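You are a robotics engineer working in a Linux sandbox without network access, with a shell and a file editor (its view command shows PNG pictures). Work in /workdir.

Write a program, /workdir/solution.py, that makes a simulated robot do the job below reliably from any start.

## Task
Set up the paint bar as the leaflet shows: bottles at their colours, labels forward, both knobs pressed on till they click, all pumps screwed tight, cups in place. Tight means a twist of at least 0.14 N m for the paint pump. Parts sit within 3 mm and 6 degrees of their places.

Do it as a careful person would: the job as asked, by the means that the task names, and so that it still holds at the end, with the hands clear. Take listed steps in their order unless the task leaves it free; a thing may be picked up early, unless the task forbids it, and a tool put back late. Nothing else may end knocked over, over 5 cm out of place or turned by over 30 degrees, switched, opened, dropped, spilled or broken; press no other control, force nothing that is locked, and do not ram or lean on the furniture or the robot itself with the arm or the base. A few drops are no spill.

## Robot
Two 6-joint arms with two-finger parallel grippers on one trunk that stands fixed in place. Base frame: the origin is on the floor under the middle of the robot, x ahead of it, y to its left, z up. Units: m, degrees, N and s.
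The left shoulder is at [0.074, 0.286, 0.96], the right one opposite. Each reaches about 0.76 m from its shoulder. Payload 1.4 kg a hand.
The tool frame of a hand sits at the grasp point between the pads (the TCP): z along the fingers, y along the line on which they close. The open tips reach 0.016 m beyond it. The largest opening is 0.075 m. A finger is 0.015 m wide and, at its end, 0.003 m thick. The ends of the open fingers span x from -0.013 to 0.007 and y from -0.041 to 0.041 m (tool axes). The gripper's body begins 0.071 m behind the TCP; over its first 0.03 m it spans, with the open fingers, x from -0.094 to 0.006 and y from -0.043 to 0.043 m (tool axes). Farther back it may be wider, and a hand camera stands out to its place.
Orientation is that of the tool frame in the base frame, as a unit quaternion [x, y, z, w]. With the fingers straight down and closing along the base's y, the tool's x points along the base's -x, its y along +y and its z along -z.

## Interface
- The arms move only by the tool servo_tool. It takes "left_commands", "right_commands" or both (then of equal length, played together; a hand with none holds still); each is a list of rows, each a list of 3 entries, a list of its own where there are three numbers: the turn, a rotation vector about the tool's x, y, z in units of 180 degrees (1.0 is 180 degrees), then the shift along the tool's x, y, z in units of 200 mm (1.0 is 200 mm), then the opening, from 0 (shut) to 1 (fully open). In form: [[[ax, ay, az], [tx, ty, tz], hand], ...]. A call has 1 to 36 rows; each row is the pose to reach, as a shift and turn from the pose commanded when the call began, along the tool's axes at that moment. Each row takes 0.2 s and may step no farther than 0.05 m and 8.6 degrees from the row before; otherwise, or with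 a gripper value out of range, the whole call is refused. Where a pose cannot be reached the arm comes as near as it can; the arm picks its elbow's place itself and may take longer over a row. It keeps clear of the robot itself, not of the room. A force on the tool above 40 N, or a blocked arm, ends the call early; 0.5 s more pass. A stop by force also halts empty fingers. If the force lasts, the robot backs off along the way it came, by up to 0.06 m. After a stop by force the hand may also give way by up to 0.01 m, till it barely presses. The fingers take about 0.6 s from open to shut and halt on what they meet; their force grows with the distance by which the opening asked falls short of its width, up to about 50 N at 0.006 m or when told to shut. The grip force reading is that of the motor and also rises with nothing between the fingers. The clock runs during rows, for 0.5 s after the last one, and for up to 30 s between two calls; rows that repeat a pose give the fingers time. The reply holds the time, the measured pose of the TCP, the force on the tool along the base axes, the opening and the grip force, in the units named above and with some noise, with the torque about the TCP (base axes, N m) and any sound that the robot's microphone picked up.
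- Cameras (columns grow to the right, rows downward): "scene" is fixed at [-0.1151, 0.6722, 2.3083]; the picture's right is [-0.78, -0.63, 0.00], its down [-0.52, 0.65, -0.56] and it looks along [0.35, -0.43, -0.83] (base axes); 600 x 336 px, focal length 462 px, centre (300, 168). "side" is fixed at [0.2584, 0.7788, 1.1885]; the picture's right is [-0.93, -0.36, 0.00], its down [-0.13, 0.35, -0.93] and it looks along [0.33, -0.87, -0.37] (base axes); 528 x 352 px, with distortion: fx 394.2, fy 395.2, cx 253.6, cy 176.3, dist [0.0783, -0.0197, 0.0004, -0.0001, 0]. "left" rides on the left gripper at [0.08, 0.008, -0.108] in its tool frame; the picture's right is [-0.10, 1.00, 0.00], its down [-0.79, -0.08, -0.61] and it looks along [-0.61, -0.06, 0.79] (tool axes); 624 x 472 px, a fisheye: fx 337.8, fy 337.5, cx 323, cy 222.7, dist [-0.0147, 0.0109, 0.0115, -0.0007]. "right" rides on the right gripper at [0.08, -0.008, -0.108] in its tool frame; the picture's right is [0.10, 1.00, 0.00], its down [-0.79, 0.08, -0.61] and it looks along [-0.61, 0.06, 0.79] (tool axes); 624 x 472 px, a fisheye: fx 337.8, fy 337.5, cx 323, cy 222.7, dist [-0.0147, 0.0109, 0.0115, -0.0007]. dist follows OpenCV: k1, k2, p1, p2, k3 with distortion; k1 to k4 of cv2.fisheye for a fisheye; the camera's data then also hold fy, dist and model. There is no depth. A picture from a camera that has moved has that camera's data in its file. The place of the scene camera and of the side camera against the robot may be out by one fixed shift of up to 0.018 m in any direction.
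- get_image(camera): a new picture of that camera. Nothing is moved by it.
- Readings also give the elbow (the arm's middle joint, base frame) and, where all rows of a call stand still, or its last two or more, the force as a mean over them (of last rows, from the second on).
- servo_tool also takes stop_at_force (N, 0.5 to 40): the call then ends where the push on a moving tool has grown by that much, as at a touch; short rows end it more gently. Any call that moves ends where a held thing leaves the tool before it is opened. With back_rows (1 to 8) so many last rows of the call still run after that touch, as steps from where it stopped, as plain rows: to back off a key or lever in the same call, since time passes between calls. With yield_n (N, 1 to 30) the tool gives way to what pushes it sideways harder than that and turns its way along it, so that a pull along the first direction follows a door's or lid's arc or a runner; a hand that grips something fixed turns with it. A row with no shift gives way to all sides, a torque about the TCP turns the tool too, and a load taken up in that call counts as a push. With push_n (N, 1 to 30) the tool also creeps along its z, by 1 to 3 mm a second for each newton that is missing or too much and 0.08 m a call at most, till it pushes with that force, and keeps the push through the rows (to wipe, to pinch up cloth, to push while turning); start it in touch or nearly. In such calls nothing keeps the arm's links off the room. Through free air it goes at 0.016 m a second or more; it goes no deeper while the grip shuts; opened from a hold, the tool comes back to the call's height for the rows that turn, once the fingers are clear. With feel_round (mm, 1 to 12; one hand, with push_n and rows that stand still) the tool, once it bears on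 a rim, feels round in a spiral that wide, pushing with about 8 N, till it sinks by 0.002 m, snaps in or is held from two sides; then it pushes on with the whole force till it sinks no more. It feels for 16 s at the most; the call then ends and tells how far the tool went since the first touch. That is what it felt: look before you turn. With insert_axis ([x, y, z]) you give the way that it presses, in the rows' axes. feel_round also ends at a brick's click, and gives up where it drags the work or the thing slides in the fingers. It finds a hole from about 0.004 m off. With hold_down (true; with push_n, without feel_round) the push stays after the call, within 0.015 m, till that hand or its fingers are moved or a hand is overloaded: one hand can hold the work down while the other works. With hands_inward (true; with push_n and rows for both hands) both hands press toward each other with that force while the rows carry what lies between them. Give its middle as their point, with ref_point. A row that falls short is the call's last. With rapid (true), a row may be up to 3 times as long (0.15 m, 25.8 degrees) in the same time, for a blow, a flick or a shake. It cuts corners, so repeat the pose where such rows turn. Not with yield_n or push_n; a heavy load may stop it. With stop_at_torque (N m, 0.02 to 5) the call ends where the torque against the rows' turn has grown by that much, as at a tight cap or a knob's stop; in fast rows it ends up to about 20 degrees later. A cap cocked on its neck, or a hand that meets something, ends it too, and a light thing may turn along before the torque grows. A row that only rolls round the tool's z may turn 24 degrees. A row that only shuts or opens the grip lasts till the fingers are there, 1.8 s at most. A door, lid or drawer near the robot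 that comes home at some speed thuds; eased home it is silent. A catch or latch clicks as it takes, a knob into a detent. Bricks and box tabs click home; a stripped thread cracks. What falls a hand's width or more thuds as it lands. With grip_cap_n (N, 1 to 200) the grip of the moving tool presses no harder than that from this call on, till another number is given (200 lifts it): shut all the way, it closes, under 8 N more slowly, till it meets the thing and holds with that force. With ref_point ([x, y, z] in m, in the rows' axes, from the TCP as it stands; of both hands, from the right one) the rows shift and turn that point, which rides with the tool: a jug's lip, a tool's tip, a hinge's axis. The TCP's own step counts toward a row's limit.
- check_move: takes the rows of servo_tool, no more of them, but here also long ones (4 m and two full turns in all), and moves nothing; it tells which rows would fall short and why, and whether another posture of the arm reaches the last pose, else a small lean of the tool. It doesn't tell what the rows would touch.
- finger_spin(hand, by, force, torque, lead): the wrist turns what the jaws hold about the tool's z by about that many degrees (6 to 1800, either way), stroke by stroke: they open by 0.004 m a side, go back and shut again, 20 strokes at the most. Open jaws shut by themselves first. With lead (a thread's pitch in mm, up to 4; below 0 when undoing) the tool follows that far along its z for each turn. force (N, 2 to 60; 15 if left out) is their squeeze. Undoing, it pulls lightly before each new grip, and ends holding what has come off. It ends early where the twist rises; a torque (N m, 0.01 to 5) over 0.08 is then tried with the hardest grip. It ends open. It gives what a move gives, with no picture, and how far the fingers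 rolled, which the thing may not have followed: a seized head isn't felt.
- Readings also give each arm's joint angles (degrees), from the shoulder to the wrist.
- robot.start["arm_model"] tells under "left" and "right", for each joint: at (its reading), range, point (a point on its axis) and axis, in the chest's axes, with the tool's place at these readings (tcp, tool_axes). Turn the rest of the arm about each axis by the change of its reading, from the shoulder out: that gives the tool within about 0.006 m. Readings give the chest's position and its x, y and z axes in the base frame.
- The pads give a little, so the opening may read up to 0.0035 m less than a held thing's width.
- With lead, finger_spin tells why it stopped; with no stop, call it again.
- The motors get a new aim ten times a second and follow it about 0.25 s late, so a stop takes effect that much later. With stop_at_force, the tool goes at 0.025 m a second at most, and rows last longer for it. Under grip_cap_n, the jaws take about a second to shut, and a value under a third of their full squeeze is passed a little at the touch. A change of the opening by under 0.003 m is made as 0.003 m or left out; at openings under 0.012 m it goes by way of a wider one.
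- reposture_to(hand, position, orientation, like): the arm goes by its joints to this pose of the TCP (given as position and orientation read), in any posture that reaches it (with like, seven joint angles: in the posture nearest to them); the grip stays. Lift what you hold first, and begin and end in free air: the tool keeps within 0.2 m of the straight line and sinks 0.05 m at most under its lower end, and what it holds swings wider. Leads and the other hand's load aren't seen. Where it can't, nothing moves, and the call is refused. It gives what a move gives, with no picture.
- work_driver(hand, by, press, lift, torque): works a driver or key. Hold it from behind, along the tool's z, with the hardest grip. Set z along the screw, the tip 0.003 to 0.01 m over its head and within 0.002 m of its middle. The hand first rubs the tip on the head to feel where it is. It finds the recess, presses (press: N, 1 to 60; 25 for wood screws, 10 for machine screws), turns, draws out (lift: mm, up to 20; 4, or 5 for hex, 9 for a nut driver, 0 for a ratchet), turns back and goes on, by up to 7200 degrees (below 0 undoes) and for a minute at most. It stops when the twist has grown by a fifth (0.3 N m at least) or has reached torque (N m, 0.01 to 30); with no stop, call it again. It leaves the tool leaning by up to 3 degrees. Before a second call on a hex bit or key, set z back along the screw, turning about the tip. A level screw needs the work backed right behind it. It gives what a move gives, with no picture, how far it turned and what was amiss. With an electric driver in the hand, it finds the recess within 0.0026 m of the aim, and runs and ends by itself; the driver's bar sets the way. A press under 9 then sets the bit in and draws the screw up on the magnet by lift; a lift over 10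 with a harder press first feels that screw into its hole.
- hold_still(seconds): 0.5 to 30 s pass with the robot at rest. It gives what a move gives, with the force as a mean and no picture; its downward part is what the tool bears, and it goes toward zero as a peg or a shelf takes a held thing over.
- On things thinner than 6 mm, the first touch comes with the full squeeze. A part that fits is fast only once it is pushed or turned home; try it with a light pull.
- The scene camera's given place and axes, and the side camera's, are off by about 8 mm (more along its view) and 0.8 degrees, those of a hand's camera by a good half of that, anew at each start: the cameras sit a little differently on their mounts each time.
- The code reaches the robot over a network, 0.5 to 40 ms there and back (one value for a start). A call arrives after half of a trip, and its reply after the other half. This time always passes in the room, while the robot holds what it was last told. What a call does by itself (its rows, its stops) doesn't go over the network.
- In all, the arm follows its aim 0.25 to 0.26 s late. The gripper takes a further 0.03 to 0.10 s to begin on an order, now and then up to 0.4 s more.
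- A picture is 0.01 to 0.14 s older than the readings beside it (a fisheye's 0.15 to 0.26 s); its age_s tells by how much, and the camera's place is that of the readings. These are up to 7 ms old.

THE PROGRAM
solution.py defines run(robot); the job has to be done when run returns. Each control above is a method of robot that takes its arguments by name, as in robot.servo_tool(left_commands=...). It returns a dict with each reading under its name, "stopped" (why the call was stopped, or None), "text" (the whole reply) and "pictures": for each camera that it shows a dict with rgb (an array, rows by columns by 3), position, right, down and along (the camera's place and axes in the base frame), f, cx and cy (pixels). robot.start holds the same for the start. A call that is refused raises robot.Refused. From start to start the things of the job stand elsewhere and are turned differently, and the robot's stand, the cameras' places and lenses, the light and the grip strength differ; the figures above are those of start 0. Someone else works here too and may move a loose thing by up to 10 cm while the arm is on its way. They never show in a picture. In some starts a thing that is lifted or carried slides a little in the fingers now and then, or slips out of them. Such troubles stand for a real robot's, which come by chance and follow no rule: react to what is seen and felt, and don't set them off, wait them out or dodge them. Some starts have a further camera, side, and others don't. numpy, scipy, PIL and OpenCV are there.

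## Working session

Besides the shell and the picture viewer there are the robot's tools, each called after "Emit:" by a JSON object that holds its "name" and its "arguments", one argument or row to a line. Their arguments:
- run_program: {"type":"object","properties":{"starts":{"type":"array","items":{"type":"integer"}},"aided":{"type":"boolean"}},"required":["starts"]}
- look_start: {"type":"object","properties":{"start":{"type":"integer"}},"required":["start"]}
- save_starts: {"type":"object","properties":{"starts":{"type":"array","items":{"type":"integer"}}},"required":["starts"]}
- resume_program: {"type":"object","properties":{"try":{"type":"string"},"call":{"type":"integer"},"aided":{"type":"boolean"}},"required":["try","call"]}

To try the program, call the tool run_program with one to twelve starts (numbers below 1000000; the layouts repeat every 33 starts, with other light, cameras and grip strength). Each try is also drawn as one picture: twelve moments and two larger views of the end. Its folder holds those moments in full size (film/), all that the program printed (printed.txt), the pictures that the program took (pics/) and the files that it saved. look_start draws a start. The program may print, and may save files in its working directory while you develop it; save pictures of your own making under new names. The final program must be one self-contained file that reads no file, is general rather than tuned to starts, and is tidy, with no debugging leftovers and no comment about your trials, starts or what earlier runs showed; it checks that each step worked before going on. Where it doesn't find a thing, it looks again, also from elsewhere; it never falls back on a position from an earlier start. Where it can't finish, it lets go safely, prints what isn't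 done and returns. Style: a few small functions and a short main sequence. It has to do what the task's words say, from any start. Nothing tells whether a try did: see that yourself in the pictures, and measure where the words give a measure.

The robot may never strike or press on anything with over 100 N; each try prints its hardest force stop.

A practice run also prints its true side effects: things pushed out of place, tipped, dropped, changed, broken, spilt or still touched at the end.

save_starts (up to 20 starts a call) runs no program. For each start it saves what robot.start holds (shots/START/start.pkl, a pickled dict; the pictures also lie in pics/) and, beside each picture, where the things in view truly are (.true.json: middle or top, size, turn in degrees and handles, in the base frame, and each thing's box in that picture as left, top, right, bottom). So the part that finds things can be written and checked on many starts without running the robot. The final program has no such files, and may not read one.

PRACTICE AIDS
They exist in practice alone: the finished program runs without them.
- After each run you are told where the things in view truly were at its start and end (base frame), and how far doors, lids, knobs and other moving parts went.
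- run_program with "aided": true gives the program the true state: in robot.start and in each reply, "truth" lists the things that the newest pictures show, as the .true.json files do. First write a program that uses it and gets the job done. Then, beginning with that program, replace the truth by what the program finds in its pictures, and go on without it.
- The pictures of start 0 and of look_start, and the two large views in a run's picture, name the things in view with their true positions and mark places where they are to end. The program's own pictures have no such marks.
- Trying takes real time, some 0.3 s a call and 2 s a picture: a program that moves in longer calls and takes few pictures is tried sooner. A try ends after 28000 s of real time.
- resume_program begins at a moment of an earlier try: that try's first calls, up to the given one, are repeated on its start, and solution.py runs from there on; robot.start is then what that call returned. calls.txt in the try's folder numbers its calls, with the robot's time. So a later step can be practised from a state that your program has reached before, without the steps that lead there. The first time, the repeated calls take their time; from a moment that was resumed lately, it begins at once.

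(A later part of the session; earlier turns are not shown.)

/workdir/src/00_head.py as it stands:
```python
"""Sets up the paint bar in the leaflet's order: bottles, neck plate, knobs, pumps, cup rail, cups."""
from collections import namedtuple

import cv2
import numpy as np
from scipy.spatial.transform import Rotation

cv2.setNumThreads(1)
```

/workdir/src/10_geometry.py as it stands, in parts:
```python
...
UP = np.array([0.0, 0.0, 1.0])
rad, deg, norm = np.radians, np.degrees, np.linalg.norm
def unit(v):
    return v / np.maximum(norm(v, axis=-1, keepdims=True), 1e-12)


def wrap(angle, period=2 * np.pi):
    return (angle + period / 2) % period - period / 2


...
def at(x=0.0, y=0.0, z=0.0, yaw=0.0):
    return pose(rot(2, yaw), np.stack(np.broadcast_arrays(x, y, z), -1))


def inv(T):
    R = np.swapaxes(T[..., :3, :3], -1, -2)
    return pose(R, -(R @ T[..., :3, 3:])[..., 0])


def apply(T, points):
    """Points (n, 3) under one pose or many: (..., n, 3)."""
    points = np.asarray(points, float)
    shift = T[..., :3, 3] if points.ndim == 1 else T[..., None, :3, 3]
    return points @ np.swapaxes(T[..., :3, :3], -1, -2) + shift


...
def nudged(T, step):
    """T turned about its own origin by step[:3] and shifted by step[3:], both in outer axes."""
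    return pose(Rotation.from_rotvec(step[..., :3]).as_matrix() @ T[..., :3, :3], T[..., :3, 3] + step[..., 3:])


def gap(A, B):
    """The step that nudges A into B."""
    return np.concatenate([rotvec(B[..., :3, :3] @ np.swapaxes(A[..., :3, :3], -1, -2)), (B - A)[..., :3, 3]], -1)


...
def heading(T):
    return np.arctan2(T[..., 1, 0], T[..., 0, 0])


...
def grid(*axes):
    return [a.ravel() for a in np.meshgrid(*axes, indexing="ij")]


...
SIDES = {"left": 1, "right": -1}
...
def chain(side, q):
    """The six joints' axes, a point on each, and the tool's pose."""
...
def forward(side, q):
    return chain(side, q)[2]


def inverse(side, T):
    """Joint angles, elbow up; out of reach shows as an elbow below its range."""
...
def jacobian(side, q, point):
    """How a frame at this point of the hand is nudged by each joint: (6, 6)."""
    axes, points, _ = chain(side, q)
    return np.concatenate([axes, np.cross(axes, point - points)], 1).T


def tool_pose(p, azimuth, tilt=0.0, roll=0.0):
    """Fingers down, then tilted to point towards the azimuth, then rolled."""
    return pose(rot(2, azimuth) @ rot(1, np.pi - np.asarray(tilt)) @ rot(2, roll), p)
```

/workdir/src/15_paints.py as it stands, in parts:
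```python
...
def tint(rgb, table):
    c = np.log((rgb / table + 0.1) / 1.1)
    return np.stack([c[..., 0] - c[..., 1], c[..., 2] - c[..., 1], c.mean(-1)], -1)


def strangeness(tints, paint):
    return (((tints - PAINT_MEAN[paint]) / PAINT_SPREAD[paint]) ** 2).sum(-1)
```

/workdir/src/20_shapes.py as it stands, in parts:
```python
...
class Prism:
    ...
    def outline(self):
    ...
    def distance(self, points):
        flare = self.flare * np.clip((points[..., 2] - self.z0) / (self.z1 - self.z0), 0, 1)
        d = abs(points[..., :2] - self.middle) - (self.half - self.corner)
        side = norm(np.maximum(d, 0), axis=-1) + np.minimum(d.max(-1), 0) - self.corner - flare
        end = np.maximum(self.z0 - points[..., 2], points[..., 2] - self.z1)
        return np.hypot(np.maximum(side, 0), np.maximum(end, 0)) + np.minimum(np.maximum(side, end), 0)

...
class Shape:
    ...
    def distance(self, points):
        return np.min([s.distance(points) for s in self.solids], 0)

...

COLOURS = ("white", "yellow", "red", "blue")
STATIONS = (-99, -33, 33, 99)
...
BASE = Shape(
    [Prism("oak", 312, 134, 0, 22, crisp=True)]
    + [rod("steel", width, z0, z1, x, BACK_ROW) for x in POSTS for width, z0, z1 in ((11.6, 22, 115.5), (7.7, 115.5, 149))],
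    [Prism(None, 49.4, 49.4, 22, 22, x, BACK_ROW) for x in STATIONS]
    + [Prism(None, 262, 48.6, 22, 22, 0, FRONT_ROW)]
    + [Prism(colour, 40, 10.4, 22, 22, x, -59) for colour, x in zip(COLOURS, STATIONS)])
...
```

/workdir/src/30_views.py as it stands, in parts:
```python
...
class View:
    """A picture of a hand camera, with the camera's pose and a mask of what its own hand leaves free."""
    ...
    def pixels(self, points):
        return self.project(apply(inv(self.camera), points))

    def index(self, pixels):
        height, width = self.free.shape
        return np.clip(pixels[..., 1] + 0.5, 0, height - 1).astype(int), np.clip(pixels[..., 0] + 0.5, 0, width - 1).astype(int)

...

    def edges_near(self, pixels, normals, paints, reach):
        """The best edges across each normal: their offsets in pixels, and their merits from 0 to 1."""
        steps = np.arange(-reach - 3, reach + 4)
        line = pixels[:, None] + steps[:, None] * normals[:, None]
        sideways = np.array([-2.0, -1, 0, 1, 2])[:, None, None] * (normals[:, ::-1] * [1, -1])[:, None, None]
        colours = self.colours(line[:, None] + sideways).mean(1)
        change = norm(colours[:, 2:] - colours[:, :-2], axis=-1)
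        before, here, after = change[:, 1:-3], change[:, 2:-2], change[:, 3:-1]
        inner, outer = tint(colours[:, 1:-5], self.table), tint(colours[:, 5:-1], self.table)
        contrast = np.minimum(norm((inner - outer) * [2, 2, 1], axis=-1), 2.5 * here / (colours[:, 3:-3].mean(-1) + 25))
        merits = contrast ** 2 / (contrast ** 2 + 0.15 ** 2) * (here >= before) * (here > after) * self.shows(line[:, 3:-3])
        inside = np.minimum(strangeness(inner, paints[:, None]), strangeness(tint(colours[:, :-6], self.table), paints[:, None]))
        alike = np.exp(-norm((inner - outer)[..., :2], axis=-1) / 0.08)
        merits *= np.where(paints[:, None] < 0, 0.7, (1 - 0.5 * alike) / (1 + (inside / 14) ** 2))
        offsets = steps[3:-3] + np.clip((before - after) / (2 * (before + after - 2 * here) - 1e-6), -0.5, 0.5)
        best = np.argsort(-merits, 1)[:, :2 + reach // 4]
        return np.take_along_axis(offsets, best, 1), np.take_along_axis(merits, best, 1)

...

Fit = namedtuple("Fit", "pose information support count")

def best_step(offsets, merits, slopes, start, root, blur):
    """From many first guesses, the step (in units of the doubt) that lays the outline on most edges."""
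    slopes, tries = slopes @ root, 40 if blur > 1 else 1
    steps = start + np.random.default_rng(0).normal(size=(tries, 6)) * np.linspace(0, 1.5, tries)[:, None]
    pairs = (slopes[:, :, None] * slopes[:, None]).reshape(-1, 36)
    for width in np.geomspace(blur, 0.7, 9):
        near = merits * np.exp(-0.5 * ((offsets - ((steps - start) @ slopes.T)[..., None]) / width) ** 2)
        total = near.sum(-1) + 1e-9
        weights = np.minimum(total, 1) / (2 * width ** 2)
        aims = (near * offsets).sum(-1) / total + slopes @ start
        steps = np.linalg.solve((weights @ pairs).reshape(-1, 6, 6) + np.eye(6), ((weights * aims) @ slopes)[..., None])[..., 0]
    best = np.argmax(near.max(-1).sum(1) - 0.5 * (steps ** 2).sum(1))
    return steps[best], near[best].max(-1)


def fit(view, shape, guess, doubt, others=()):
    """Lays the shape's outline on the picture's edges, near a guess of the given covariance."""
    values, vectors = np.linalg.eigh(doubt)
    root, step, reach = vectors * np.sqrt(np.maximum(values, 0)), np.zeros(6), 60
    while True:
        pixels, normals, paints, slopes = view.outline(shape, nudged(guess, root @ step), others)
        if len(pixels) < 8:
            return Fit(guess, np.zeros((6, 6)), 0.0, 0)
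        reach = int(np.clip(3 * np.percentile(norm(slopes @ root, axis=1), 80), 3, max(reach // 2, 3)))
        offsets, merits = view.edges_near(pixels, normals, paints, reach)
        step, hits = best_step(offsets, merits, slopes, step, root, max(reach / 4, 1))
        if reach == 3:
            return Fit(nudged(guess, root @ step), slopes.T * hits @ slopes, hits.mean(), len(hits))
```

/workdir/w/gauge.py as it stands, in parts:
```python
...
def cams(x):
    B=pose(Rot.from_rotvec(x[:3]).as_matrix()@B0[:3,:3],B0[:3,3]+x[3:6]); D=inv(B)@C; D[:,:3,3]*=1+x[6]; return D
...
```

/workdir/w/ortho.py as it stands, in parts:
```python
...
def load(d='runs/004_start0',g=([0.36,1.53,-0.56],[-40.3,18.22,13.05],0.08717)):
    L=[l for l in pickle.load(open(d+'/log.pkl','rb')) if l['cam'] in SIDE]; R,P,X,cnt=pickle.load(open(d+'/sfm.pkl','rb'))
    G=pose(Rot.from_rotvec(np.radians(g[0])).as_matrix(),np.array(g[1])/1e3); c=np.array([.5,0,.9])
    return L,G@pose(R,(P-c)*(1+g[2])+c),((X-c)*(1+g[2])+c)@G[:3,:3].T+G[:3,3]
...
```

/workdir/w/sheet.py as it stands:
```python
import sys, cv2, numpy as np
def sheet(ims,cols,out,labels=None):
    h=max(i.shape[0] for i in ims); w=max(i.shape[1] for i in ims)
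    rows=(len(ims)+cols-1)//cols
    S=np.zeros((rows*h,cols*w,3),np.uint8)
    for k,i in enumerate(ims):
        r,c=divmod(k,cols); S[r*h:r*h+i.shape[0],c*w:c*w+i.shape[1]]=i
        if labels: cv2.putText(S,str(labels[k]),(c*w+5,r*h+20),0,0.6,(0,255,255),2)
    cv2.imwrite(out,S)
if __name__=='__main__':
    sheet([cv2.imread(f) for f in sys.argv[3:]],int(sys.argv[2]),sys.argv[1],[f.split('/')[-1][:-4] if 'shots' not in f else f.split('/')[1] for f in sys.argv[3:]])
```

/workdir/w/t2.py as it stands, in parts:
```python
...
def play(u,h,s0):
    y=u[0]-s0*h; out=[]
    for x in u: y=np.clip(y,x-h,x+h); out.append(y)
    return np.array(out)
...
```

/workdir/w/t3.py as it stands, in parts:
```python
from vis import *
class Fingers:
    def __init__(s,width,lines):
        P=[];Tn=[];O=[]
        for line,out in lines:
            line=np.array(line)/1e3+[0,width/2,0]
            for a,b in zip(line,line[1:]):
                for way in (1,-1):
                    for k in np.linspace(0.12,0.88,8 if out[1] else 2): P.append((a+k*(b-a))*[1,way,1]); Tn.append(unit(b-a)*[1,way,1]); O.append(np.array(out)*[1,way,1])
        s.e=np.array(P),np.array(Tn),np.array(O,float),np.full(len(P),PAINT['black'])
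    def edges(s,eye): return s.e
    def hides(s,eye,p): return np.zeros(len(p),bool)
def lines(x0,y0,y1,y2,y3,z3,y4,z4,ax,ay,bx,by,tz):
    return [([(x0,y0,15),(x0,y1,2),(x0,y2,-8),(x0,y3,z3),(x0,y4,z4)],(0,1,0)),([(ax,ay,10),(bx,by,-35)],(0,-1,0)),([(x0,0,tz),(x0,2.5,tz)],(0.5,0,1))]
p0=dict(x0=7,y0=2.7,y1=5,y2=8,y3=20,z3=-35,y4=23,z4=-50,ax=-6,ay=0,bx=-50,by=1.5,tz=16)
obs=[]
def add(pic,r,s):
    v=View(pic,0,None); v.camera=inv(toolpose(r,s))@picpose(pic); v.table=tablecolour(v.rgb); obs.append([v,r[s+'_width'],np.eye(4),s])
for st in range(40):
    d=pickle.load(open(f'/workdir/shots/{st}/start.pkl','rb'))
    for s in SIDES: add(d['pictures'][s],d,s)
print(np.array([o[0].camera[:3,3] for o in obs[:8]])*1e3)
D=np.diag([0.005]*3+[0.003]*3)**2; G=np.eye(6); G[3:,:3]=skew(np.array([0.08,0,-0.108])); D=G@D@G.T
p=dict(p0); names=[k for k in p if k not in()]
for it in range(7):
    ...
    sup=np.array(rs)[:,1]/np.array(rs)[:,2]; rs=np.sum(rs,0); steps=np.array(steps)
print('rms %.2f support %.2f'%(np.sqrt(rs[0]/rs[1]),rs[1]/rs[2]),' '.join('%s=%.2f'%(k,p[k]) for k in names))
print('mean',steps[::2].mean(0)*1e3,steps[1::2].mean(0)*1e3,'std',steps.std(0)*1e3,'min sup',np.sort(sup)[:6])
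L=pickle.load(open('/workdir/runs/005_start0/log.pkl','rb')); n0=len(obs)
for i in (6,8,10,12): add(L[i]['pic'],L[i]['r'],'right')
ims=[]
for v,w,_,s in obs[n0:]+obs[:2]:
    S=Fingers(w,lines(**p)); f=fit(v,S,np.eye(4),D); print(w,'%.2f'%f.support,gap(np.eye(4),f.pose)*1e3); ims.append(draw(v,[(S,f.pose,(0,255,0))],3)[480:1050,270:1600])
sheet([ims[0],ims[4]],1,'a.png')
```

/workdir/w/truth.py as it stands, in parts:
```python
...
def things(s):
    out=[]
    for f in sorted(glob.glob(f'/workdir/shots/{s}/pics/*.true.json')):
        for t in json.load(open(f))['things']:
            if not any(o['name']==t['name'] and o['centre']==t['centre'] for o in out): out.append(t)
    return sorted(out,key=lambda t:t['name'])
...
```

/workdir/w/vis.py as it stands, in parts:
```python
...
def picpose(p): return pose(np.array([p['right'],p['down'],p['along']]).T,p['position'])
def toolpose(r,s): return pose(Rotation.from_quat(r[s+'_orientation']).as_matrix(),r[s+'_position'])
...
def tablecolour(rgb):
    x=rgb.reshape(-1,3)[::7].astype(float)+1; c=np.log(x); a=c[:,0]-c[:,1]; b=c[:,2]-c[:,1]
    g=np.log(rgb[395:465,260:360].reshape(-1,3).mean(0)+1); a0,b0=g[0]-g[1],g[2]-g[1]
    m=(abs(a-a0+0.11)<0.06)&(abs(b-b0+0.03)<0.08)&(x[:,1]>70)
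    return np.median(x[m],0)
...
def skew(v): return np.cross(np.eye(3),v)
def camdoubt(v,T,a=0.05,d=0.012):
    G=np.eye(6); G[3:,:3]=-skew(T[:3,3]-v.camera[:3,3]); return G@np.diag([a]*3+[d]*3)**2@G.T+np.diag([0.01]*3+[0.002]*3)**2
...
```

View /workdir/w/a.png

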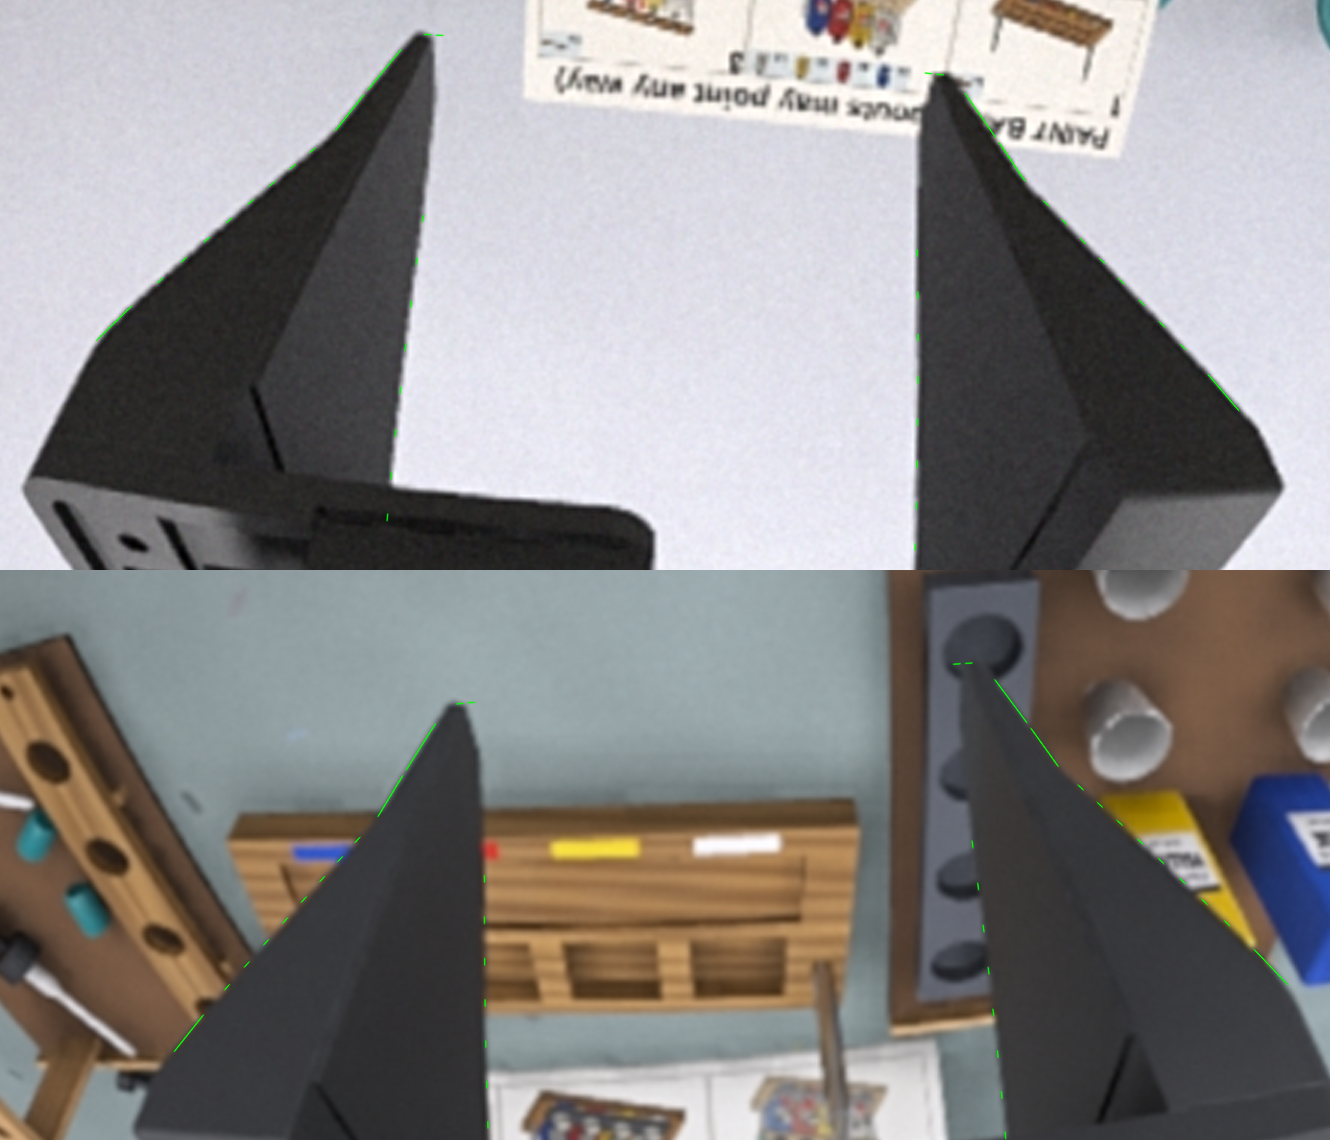

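```bash
cd /workdir/w; python - <<'E'
s=open('t3.py').read()
a=s.index('def lines'); b=s.index('obs=[]')
s=s[:a]+'''def lines(x0,x3,y0,y1,y2,y3,cx,ax,ay,bx,by,tz):
    return [([(x0,y0,14),(x0,y1,-2)],(0,1,0)),([(x0,y2,-8),(x3,y3,-38)],(0,1,0)),([(cx,0,13),(cx-7,0,6)],(0,-1,0)),([(ax,ay,-2),(bx,by,-25)],(0,-1,0)),([(x0,0.7,tz),(x0,2.0,tz)],(0.5,0,1))]
p0=dict(x0=7,x3=7,y0=3,y1=6,y2=8,y3=20,cx=-3,ax=-17,ay=0,bx=-40,by=1.5,tz=15.7)
'''+s[b:]
a=s.index('p=dict(p0)'); b=s.index("print('rms")
s=s[:a]+'''L=pickle.load(open('/workdir/runs/005_start0/log.pkl','rb')); n0=len(obs)
for i in (6,8,10): add(L[i]['pic'],L[i]['r'],'right')
groups=[[o] for o in obs[:n0]]+[obs[n0:]]*20
p=dict(p0); names=[k for k in p if k not in('x0','tz','cx')]
for it in range(7):
    A=np.eye(len(names))/3**2; b=np.array([p0[k]-p[k] for k in names])/9; rs=[]; steps=[]
    for g in groups:
        rows=[]; f=fit(g[0][0],Fingers(g[0][1],lines(**p)),np.eye(4),D); st=gap(np.eye(4),f.pose); steps.append(st)
        for v,w,_,s in g:
            S=Fingers(w,lines(**p))
            px,n,pa,J=v.outline(S,f.pose); off,m=v.edges_near(px,n,pa,6); sg=2 if it<4 else 0.9; W=m*np.exp(-off**2/2/sg**2); k=W.argmax(1); r=off[np.arange(len(k)),k]; W=W.max(1)
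            Q=np.array([((v.outline(Fingers(w,lines(**{**p,k:p[k]+1e-3})),f.pose)[0]-px)*n).sum(1)/1e-3 for k in names]).T
            rs.append((W@r**2,W.sum(),len(W))); rows.append((J,Q,W,r+J@st))
        J,Q,W,r=(np.concatenate(x) for x in zip(*rows))
        N=np.linalg.inv(J.T*W@J+np.linalg.inv(D)); Qp=Q-J@N@(J.T*W@Q); A+=Q.T*W@Qp; b+=Qp.T@(W*r)
    for k,x in zip(names,np.linalg.solve(A,b)): p[k]+=x
    sup=np.array(rs)[:,1]/np.array(rs)[:,2]; rs=np.sum(rs,0); steps=np.array(steps[:n0])
print(p)
'''+s[b:]
s=s.replace("""L=pickle.load(open('/workdir/runs/005_start0/log.pkl','rb')); n0=len(obs)
for i in (6,8,10,12): add(L[i]['pic'],L[i]['r'],'right')
ims""","add(L[12]['pic'],L[12]['r'],'right');ims").replace('[0.003]*3','[0.0035]*3').replace("sheet([ims[0],ims[4]],1","sheet([ims[0][:400],ims[2][:400]],1")
open('t3.py','w').write(s)
E
python t3.py | tail -9
```

```text
{'x0': 7, 'x3': np.float64(7.116170197970334), 'y0': np.float64(3.5352529481888304), 'y1': np.float64(6.352367506523081), 'y2': np.float64(6.681775704569881), 'y3': np.float64(19.06389078373695), 'cx': -3, 'ax': np.float64(-17.9159343327459), 'ay': np.float64(0.29083983560269333), 'bx': np.float64(-38.72621079124256), 'by': np.float64(1.7252786324632934), 'tz': 15.7}
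rms 0.26 support 0.69 x3=7.12 y0=3.54 y1=6.35 y2=6.68 y3=19.06 ax=-17.92 ay=0.29 bx=-38.73 by=1.73
mean [-0.94 -0.23  0.66 -2.08  0.04 -0.4 ] [ 1.37  0.26 -0.54 -1.47 -0.65  1.1 ] std [2.98 1.88 2.23 3.89 3.06 4.16] min sup [0.32 0.57 0.57 0.57 0.57 0.57]
0.0748 0.60 [ 6.19 -0.78 -3.21 -2.19 -4.42  6.59]
0.0388 0.59 [ 5.98  0.16 -1.44 -2.07 -4.34  6.62]
0.0178 0.55 [ 5.43 -0.64 -0.91 -2.04 -4.46  6.27]
0.0 0.39 [-2.12 -0.78  1.76  0.13 -4.4   0.91]
0.075 0.65 [-2.61 -2.75 -0.24 -9.89  2.02  1.  ]
0.075 0.73 [ 6.97 -0.97 -3.34 -2.17 -4.52  6.96]
```

View /workdir/w/a.png

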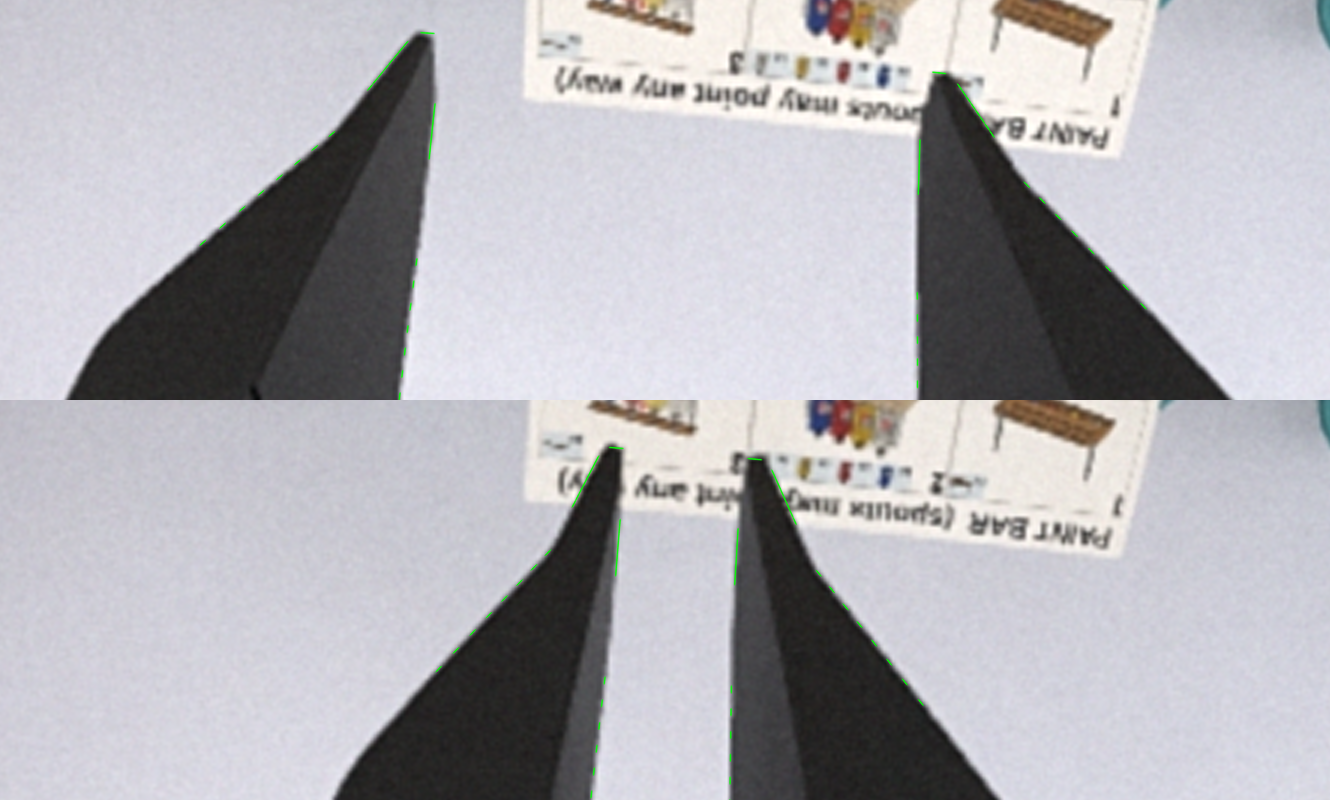

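```bash
cd /workdir; python - <<'E'
s=open('src/30_views.py').read()
s=s.replace('''Fit = namedtuple("Fit", "pose information support count")''','''Fit = namedtuple("Fit", "pose information pull support count")''')
s=s.replace('return Fit(guess, np.zeros((6, 6)), 0.0, 0)','return Fit(guess, np.zeros((6, 6)), np.zeros(6), 0.0, 0)')
s=s.replace('''    return steps[best], near[best].max(-1)
''','''    return steps[best], near[best].max(-1), aims[best]
''')
s=s.replace('step, hits = best_step','step, hits, aims = best_step')
s=s.replace('''            return Fit(nudged(guess, root @ step), slopes.T * hits @ slopes, hits.mean(), len(hits))''','''            weighted = slopes.T * hits / (0.15 + 0.012 * len(hits))
            return Fit(nudged(guess, root @ step), weighted @ slopes, weighted @ aims, hits.mean(), len(hits))''')
s=s.replace('''    def edges_near(''','''    @cached_property
    def chances(self):
        """For each paint, how likely each pixel shows it (0 to 255, at half size)."""
        tints = tint(cv2.resize(self.rgb, None, fx=0.5, fy=0.5, interpolation=cv2.INTER_AREA) / np.float32(self.table), np.float32(1))
        likely = np.stack([(1 + strangeness(tints, k) / 8) ** -5.5 / PAINT_SPREAD[k].prod() for k in PAINT.values()], -1)
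        return (255 * likely / (likely.sum(-1, keepdims=True) + 3)).astype(np.uint8)

    def votes(self, points, paints):
        """How well the picture agrees that the points have these paints, and whether it shows them at all."""
        rows, columns = self.index(self.pixels(points))
        shown = self.free[rows, columns]
        return self.chances[rows // 2, columns // 2, paints] * shown / 255, shown

    def edges_near(''')
open('src/30_views.py','w').write(s)
s=open('src/00_head.py').read().replace('import namedtuple\n','import namedtuple\nfrom functools import cached_property\n')
open('src/00_head.py','w').write(s)
s=open('src/10_geometry.py').read().replace('''def tool_pose(''','''def weight_torques(side, q):
    """About what each joint has to hold of the arm's own weight."""
    axes, points, tool = chain(side, q)
    centres = np.r_[(points[1:5] + points[2:]) / 2, [apply(tool, (-0.04, 0, -0.1))]]
    moments = np.cross(centres[:, None] - points, -9.8 * UP) * np.array([1.4, 1.0, 0.45, 0.35, 0.75])[:, None, None]
    return np.tril((moments * axes).sum(-1), 1).sum(0)


def tool_pose(''')
open('src/10_geometry.py','w').write(s)
s=open('src/20_shapes.py').read().replace('''COLOURS = (''','''class Fingers:
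    """The outline of the two fingers as the hand's own camera sees it."""

    LINES = (((7, 3.5, 14), (7, 6.35, -2), (0, 1, 0), 8), ((7, 6.7, -8), (7.1, 19.05, -38), (0, 1, 0), 8),
             ((-3, 0, 13), (-10, 0, 6), (0, -1, 0), 8), ((-17.9, 0.3, -2), (-38.7, 1.7, -25), (0, -1, 0), 8),
             ((7, 0.7, 15.7), (7, 2, 15.7), (0.5, 0, 1), 2))

    def __init__(self, width):
        self.width = width

    def edges(self, eye):
        rows = [np.array([(a + share * np.subtract(b, a)) / 1e3 + (0, self.width / 2, 0), unit(np.subtract(b, a)), out]) * (1, way, 1)
                for a, b, out, count in self.LINES for share in np.linspace(0.12, 0.88, count) for way in (1, -1)]
        return *np.swapaxes(rows, 0, 1), np.full(len(rows), PAINT["black"])

    def hides(self, eye, points):
        return np.zeros(len(points), bool)


COLOURS = (''')
open('src/20_shapes.py','w').write(s)
E
cat > src/40_belief.py <<'E'
# ---------------------------------------------------------------- what the robot believes

def spread(turn, shift):
    """The covariance of a nudge from its spreads in degrees and millimetres."""
    return np.diag(np.r_[rad(turn) * np.ones(3), np.array(shift) * np.ones(3) / 1e3]) ** 2


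class Belief:
    """A Kalman filter over the errors of the joints, the cameras' mounts and the things' poses."""

    def __init__(self):
        self.cov, self.frames = np.zeros((0, 0)), []

    def enrol(self, frame, cov):
        frame.block = slice(len(self.cov), len(self.cov) + len(cov))
        self.cov = np.pad(self.cov, (0, len(cov)))
        self.frames.append(frame)
        self.loosen(frame, cov)

    def loosen(self, frame, cov, keep=1.0):
        """Adds doubt about a frame, and keeps the given share of its old error."""
        self.cov[frame.block] *= np.reshape(keep, (-1, 1))
        self.cov[:, frame.block] *= keep
        self.cov[frame.block, frame.block] += cov

    def doubt(self, slope):
        return slope @ self.cov @ slope.T

    def absorb(self, slope, doubt, found):
        gain = self.cov @ slope.T @ np.linalg.inv(np.eye(6) + found.information @ doubt)
        steps = gain @ found.pull
        self.cov -= gain @ found.information @ slope @ self.cov
        self.cov = (self.cov + self.cov.T) / 2
        for frame in self.frames:
            frame.correct(steps[frame.block])


class Frame:
    """Something that rides on its parent, or stands in the room, at a pose that is not known exactly."""

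    def __init__(self, belief, parent, local, cov):
        self.belief, self.parent, self.local = belief, parent, local
        belief.enrol(self, cov)

    @property
    def pose(self):
        return self.parent.pose @ self.local if self.parent else self.local

    def correct(self, step):
        self.local = nudged(self.local, step)

    def slope(self, point):
        """How the errors nudge a frame that rides on this one at the point."""
        slope = self.parent.slope(point) if self.parent else np.zeros((6, len(self.belief.cov)))
        R = self.parent.pose[:3, :3] if self.parent else np.eye(3)
        slope[:, self.block] += np.block([[R, 0 * R], [np.cross(R.T, point - self.pose[:3, 3]).T, R]])
        return slope

    def put(self, parent, T, cov):
        """Starts afresh at a pose in the room, with a doubt in the room's axes."""
        self.parent, self.local = parent, inv(parent.pose) @ T if parent else T
        R = np.kron(np.eye(2), parent.pose[:3, :3] if parent else np.eye(3))
        self.belief.loosen(self, R.T @ cov @ R, keep=0.0)


class Joints:
    """An arm's true joint angles: those read, plus an offset, a sag under weight, some slack and the turret's play."""

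    OFFSET, SAG, SLACK, PLAY = rad([1.5, 1.5, 1.5, 2.5, 1.5, 1.5]), rad([0, 0.1, 0.2, 0.8, 0.8, 0.8]), rad(0.15), rad(0.14)

    def __init__(self, belief, side, q):
        self.belief, self.side, self.q, self.lag, self.errors = belief, side, q, 0.0, np.zeros(18)
        belief.enrol(self, np.diag(np.r_[self.OFFSET, self.SAG, np.full(6, self.SLACK)]) ** 2)
        self.correct(0)

    def basis(self, q):
        return np.c_[np.eye(6), np.diag(weight_torques(self.side, q)), np.eye(6)]

    def correct(self, step):
        self.errors += step
        self.mix = self.basis(self.q)
        self.true = self.q + self.mix @ self.errors - self.lag * np.eye(6)[0]
        self.pose = forward(self.side, self.true)

    def slope(self, point):
        slope = np.zeros((6, len(self.belief.cov)))
        slope[:, self.block] = jacobian(self.side, self.true, point) @ self.mix
        return slope

    def lag_at(self, q):
        return np.clip(self.lag + q[0] - self.q[0], -self.PLAY, self.PLAY)

    def stand_at(self, q, lag=None):
        """Takes a new reading; the farther the arm has moved, the less is left of its old slack."""
        keep = np.exp(-norm(q - self.q) / 1.5 - min(norm(q - self.q), 0.02))
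        shares = np.r_[np.ones(12), np.full(6, keep)]
        self.belief.loosen(self, np.diag((1 - shares ** 2) * self.SLACK ** 2), shares)
        self.q, self.lag = q, self.lag_at(q) if lag is None else lag
        self.correct((shares - 1) * self.errors)


E
cat > src/50_finding.py <<'E'
# ---------------------------------------------------------------- finding things

def probes(shape):
    """Points that should show the shape's paints, points round it that should not, and their weights."""
    rng, inside, outside = np.random.default_rng(0), {}, []
    for prism in (*shape.solids, *shape.marks):
        if prism.paint in (None, "steel"):
            continue
        low = max(prism.z0, prism.z1 - 0.004) if prism.crisp else prism.z0
        points = np.c_[prism.middle + 0.75 * prism.half * rng.uniform(-1, 1, (40, 2)), rng.uniform(low, prism.z1, 40)]
        for mark in shape.marks if prism.crisp else ():
            if mark.round:
                points = points[norm(points[:, :2] - mark.middle, axis=1) > mark.corner + 0.002]
        inside.setdefault(prism.paint, []).extend(points[:int(4 + 80 * (2 * prism.half.max() + prism.z1 - low))])
        ring = np.concatenate([prism.ring(z, 0.007) for z in (low, prism.z1)])
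        ring = rng.permutation(ring[shape.distance(ring) > 0.006]) if len(ring) else ring
        outside += [(point, PAINT[prism.paint]) for point in ring[:int(5 + 120 * prism.half.max())]]
    rows = [(point, PAINT[paint], 1 / len(points) / len(inside)) for paint, points in inside.items() for point in points]
    rows += [(point, paint, -0.7 / len(outside)) for point, paint in outside]
    return [np.array(column) for column in zip(*rows)]


def agreement(views, points, paints):
    votes, shown = np.sum([view.votes(points.astype(np.float32), paints) for view in views], 0)
    return votes / (shown + 0.3)


def distinct(poses, scores, count, shift, turn):
    """The indices of the best poses that differ from each other by this shift or turn."""
    kept, left = [], np.argsort(-scores)
    while len(left) and len(kept) < count:
        kept.append(left[0])
        same_turn = (np.einsum("nij,ij->n", poses[left, :3, :3], poses[left[0], :3, :3]) - 1) / 2 > np.cos(turn)
        left = left[~same_turn | (norm(poses[left, :3, 3] - poses[left[0], :3, 3], axis=1) > shift)]
    return kept


def hunches(views, kind, area, count):
    """Poses within the area (x0, x1, y0, y1) at which the pictures' colours suit this kind of thing."""
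    points, paints, weights = probes(kind.shape)
    x, y = grid(np.arange(*area[:2], 0.005), np.arange(*area[2:], 0.005))
    turns = np.linspace(0, 2 * np.pi / kind.symmetry, kind.turns, endpoint=False)
    poses = []
    for rest in kind.rests:
        key, paint = apply(rest, np.array(kind.key[0]) / 1e3), PAINT[kind.key[1]]
        hits = agreement(views, np.c_[x, y, 0 * x + key[2]], paint)
        seeds = [k for k in np.argsort(-hits)[:kind.seeds] if hits[k] > 0.15]
        poses.append((at(x[seeds], y[seeds])[:, None] @ at(yaw=turns) @ at(-key[0], -key[1]) @ rest).reshape(-1, 4, 4))
    poses, rng = np.concatenate(poses), np.random.default_rng(0)
    for share, keep in ((4, 2500), (1, 6 * count), (1, 3 * count), (1, 2 * count), (1, count)):
        if not len(poses):
            break
        scores = agreement(views, apply(poses, points[::share]), paints[::share]) @ weights[::share]
        best = np.argsort(-scores)[:keep] if share > 1 else distinct(poses, scores, keep, 0.012, rad(20))
        poses = poses[best]
        if share == 1 and keep > count:
            steps = rng.normal(size=(24, 1, 6)) * (0, 0, np.pi / kind.symmetry / kind.turns, 0.003, 0.003, 0) * keep / count / 4
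            steps[0] = 0
            poses = nudged(np.tile(poses, (24, 1, 1)), np.repeat(steps[:, 0], len(poses), 0))
    return poses


E
cat > src/25_kinds.py <<'E'
# A kind of thing: the poses in which it rests (but for x, y and yaw), a point that shows a telling paint,
# its symmetry about the upright, how many turns and places to try, and the edge support that proves it.
Kind = namedtuple("Kind", "shape rests key symmetry turns seeds proof")
TABLE, TRAY_TOP = 0.74, 0.746
STANDING = at(z=0.743)
KINDS = {
    "base": Kind(BASE, [at(z=TABLE)], ((33, -59, 22), "red"), 1, 72, 250, 0.42),
}


E
cat > w/t4.py <<'E'
from vis import *
import time,truth
def load(st,run='007'):
    d=f'/workdir/runs/{run}_start{st}'; S=pickle.load(open(f'/workdir/shots/{st}/start.pkl','rb')); L=pickle.load(open(d+'/log.pkl','rb'))
    return S,L
res={}
for st in (0,1,3,8,13,19,22,27):
    S,L=load(st); items=[x for x in map(truepose,truth.things(st)) if x]; B=[T for s,T in items if s is BASE][0]
    bel=Belief(); arms={};cams={};M={}; views=[]; tab={}
    for s in SIDES:
        M[s]=inv(toolpose(S,s))@picpose(S['pictures'][s]); arms[s]=Joints(bel,s,inverse(s,toolpose(S,s))); cams[s]=Frame(bel,arms[s],M[s],spread(0.3,4))
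        tab[s]=np.median([tablecolour(l['pic']['rgb']) for l in L if l['cam']==s],0)
    for l in L:
        s=l['cam']; v=View(l['pic'],0.075,M[s]); v.table=tab[s]; v.side=s; v.q=inverse(s,picpose(l['pic'])@inv(M[s])); v.camera=picpose(l['pic']); arms[s].stand_at(v.q); v.lag=arms[s].lag; views.append(v)
    t=time.time(); best=[]
    for i in (3,4,5,11,12,13):
        v=views[i]
        for T in hunches([v],KINDS['base'],(0.25,0.8,-0.4,0.5),2):
            f=fit(v,BASE,T,camdoubt(v,T,0.04,0.008)+spread((0,0,3),(8,8,0))); best.append((f.support*min(1,f.count/300),i,T,f))
    best.sort(key=lambda b:-b[0]); print(st,'%.1fs'%(time.time()-t),[(round(b[0],2),b[1],int(1e3*norm(b[2][:2,3]-B[:2,3])),int(deg(wrap(heading(b[2])-heading(B))))) for b in best[:7]])
    base=Frame(bel,None,best[0][2],spread((0.05,0.05,4),(25,25,0.3))); sup={}
    for i in sorted(range(16),key=lambda i:(i!=best[0][1],min(abs(i%8-4),4))):
        v=views[i]; arms[v.side].stand_at(v.q,v.lag); v.camera=cams[v.side].pose; p=base.pose[:3,3]; G=base.slope(p)-cams[v.side].slope(p); D=bel.doubt(G)+spread(0.04,0.15)
        f=fit(v,BASE,base.pose,D); sup[i]=(f.support,f.count)
        if f.support>0.42 and f.count>60: bel.absorb(G,D,f); v.camera=cams[v.side].pose; v.rel=inv(v.camera)@base.pose; v.inn=gap(B*0+f.pose,base.pose)
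    print('   ',' '.join('%.2f/%d'%sup[i] for i in range(16)))
    g=gap(B,base.pose); print('    base err',deg(g[:3]),g[3:]*1e3)
    for s in SIDES:
        v=View(S['pictures'][s],0,None); v.table=tab[s]; v.camera=M[s]; G=np.eye(6); G[3:,:3]=skew(M[s][:3,3]); f=fit(v,Fingers(0.075),np.eye(4),G@spread(0.3,4)@G.T)
        a=arms[s]; print('   ',s,'off',deg(a.errors[:6]),'sag',deg(a.errors[6:12]),'tcp by fingers - arm',1e3*(cams[s].local@inv(M[s])@f.pose)[:3,3],1e3*np.sqrt(np.diag(bel.cov[cams[s].block,cams[s].block]))[3:])
    for v in views:
        arms[v.side].stand_at(v.q,v.lag); v.camera=B@inv(v.rel) if hasattr(v,'rel') else B@inv(base.pose)@cams[v.side].pose
    res[st]=[(v.camera,v.table,hasattr(v,'rel')) for v in views]
pickle.dump(res,open('cams7.pkl','wb'))
E
cd w; python t4.py
```

```text
0 1.2s [(np.float64(0.63), 12, 33, -1), (np.float64(0.62), 13, 20, 0), (np.float64(0.62), 13, 20, 0), (np.float64(0.61), 5, 25, 0), (np.float64(0.61), 5, 21, 1), (np.float64(0.58), 4, 19, 1), (np.float64(0.58), 4, 28, 2)]
    0.54/189 0.61/323 0.56/232 0.60/274 0.58/411 0.61/419 0.57/411 0.50/329 0.62/264 0.62/346 0.61/284 0.63/222 0.63/370 0.62/406 0.63/420 0.63/356
    base err [-0.01  0.06 -0.76] [-9.15 -6.67 -0.02]
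    left off [-0.66 -0.24 -0.08  1.    0.56  1.3 ] sag [0.   0.06 0.01 0.04 0.05 0.04] tcp by fingers - arm [-2.38  1.02  0.09] [1.68 1.52 3.2 ]
    right off [-0.74  0.11 -0.29  3.4  -0.18  0.87] sag [ 0.    0.   -0.02  0.41  0.08  0.05] tcp by fingers - arm [-2.22 -1.1   4.18] [1.53 1.38 3.13]
1 1.1s [(np.float64(0.63), 11, 15, -4), (np.float64(0.63), 11, 9, -3), (np.float64(0.6), 4, 18, 1), (np.float64(0.6), 4, 12, 2), (np.float64(0.11), 3, 347, -153), (np.float64(0.11), 5, 343, -130), (np.float64(0.1), 5, 338, -139)]
    0.64/148 0.66/288 0.66/286 0.66/241 0.60/355 0.57/197 0.60/230 0.58/153 0.61/207 0.64/333 0.66/317 0.63/342 0.62/298 0.55/212 0.57/281 0.54/165
    base err [-0.    0.06 -0.13] [-4.56 -1.76  0.  ]
    left off [-0.97  0.27  0.3  -0.19 -1.54  2.35] sag [ 0.    0.02  0.01 -0.01  0.18  0.08] tcp by fingers - arm [-1.89  0.02 -2.41] [1.38 1.33 3.09]
    right off [-0.54 -0.16  0.57  0.8  -0.88 -2.93] sag [0.   0.01 0.05 0.23 0.14 0.05] tcp by fingers - arm [-3.19  1.27  0.16] [1.34 1.25 3.06]
3 1.0s [(np.float64(0.61), 4, 22, -2), (np.float64(0.61), 4, 13, -1), (np.float64(0.57), 12, 21, 0), (np.float64(0.57), 12, 7, 1), (np.float64(0.56), 13, 5, 1), (np.float64(0.56), 13, 18, 0), (np.float64(0.51), 3, 27, -1)]
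    0.00/0 0.60/182 0.59/227 0.62/244 0.61/353 0.60/247 0.58/255 0.50/184 0.59/356 0.58/416 0.59/308 0.63/242 0.63/272 0.62/272 0.59/385 0.15/249
    base err [0.01 0.05 0.38] [2.94 3.93 0.  ]
    left off [-0.36  0.15  0.24 -0.2  -2.46 -2.22] sag [ 0.    0.01  0.01 -0.02  0.15  0.05] tcp by fingers - arm [-0.91  1.55 -3.08] [2.06 1.77 3.27]
    right off [ 0.57 -0.05 -0.62 -0.49  0.77  1.29] sag [ 0.    0.03 -0.04  0.27  0.16  0.02] tcp by fingers - arm [-0.47  1.15  2.06] [1.53 1.45 3.03]
8 1.1s [(np.float64(0.64), 3, 4, 3), (np.float64(0.64), 3, 8, 2), (np.float64(0.63), 11, 31, 0), (np.float64(0.62), 11, 26, -1), (np.float64(0.6), 4, 3, 2), (np.float64(0.6), 4, 15, 2), (np.float64(0.58), 12, 32, 0)]
    0.63/62 0.60/312 0.62/304 0.64/321 0.60/393 0.60/217 0.62/254 0.53/207 0.58/240 0.59/415 0.59/387 0.62/355 0.64/273 0.61/219 0.56/313 0.58/223
    base err [ 0.    0.04 -0.7 ] [-8.38 -6.94  0.  ]
    left off [-1.39 -0.37  0.5  -0.62 -0.99  2.22] sag [0.   0.01 0.05 0.24 0.08 0.04] tcp by fingers - arm [-1.64 -0.89 -1.15] [1.8  1.53 3.18]
    right off [-0.47 -0.19  0.21  2.58  1.57  0.12] sag [0.   0.01 0.01 0.28 0.13 0.03] tcp by fingers - arm [-1.16  0.09  1.81] [1.57 1.33 3.08]
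13 0.9s [(np.float64(0.56), 12, 9, -1), (np.float64(0.56), 12, 12, -1), (np.float64(0.53), 5, 20, 1), (np.float64(0.52), 5, 11, 1), (np.float64(0.5), 3, 6, -1), (np.float64(0.5), 3, 12, 0), (np.float64(0.4), 13, 16, 1)]
    0.58/400 0.61/407 0.58/372 0.61/247 0.61/208 0.60/264 0.57/331 0.62/379 0.00/0 0.61/68 0.53/252 0.55/276 0.56/362 0.55/214 0.35/164 0.46/100
    base err [ 0.01  0.06 -0.07] [-3.2   0.18  0.01]
    left off [ 0.52 -0.3  -0.24  1.12  1.44  1.05] sag [ 0.    0.03  0.02  0.49  0.11 -0.01] tcp by fingers - arm [-2.82  1.16  1.87] [1.35 1.33 2.98]
    right off [-0.08 -1.03  0.36  0.31 -0.45 -0.48] sag [0.   0.02 0.04 0.34 0.22 0.06] tcp by fingers - arm [-1.9   0.32  3.97] [2.12 1.99 3.36]
19 1.0s [(np.float64(0.59), 4, 36, -2), (np.float64(0.59), 4, 23, -3), (np.float64(0.15), 12, 527, 81), (np.float64(0.15), 3, 433, 22), (np.float64(0.14), 3, 427, 20), (np.float64(0.12), 5, 357, 127), (np.float64(0.12), 12, 532, 71)]
    0.58/40 0.55/303 0.59/300 0.62/260 0.59/402 0.59/211 0.31/235 0.51/162 0.65/222 0.63/406 0.59/387 0.60/298 0.60/255 0.65/226 0.64/337 0.61/237
    base err [-0.01  0.05 -0.01] [-0.99 -4.91  0.01]
    left off [-0.33  0.1   0.28 -0.61  1.6  -2.3 ] sag [ 0.   -0.01  0.    0.03  0.06  0.06] tcp by fingers - arm [-2.14  2.98 -2.7 ] [1.94 1.59 3.27]
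    right off [-0.71 -0.31  0.23  0.46 -0.12  2.87] sag [0.   0.   0.03 0.32 0.13 0.02] tcp by fingers - arm [-1.2  -1.09  1.62] [1.5  1.33 3.1 ]
22 1.1s [(np.float64(0.63), 3, 23, -1), (np.float64(0.62), 13, 33, -9), (np.float64(0.62), 13, 22, -10), (np.float64(0.61), 11, 22, -11), (np.float64(0.6), 4, 20, -2), (np.float64(0.6), 4, 27, -1), (np.float64(0.12), 3, 382, 157)]
    0.67/64 0.65/260 0.57/203 0.64/292 0.61/412 0.59/296 0.58/353 0.55/184 0.59/292 0.58/333 0.63/312 0.61/330 0.19/340 0.62/403 0.62/408 0.59/340
    base err [ 0.    0.05 -2.23] [ -1.99 -17.02   0.02]
    left off [-2.31  0.05 -0.02 -2.64 -2.1  -0.4 ] sag [ 0.    0.03 -0.    0.02  0.08  0.06] tcp by fingers - arm [-1.65 -1.65 -2.56] [1.54 1.54 3.13]
    right off [-1.05 -0.04  1.04  0.15  1.78 -6.84] sag [ 0.    0.02  0.11 -0.14  0.17  0.06] tcp by fingers - arm [-1.83  2.8  -5.35] [1.6  1.5  3.13]
27 1.1s [(np.float64(0.62), 4, 8, -1), (np.float64(0.62), 4, 9, 0), (np.float64(0.57), 5, 18, 2), (np.float64(0.57), 13, 37, 0), (np.float64(0.57), 13, 45, 0), (np.float64(0.56), 3, 7, 0), (np.float64(0.47), 11, 54, -3)]
    0.61/299 0.59/416 0.56/319 0.60/280 0.62/324 0.57/354 0.59/420 0.56/408 0.61/60 0.60/226 0.56/196 0.31/251 0.28/412 0.57/382 0.58/260 0.52/159
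    base err [ 0.    0.04 -1.81] [ -1.99 -17.51  -0.  ]
    left off [-1.56 -0.27 -0.98  0.33  1.11  0.65] sag [ 0.    0.02 -0.05  0.8   0.1   0.03] tcp by fingers - arm [-4.06  0.32  6.61] [1.57 1.45 3.15]
    right off [-1.38  0.17  1.18  2.32  1.54  1.56] sag [ 0.   -0.    0.08 -0.37  0.16  0.05] tcp by fingers - arm [-0.92 -2.   -3.73] [1.9  1.83 3.33]
```

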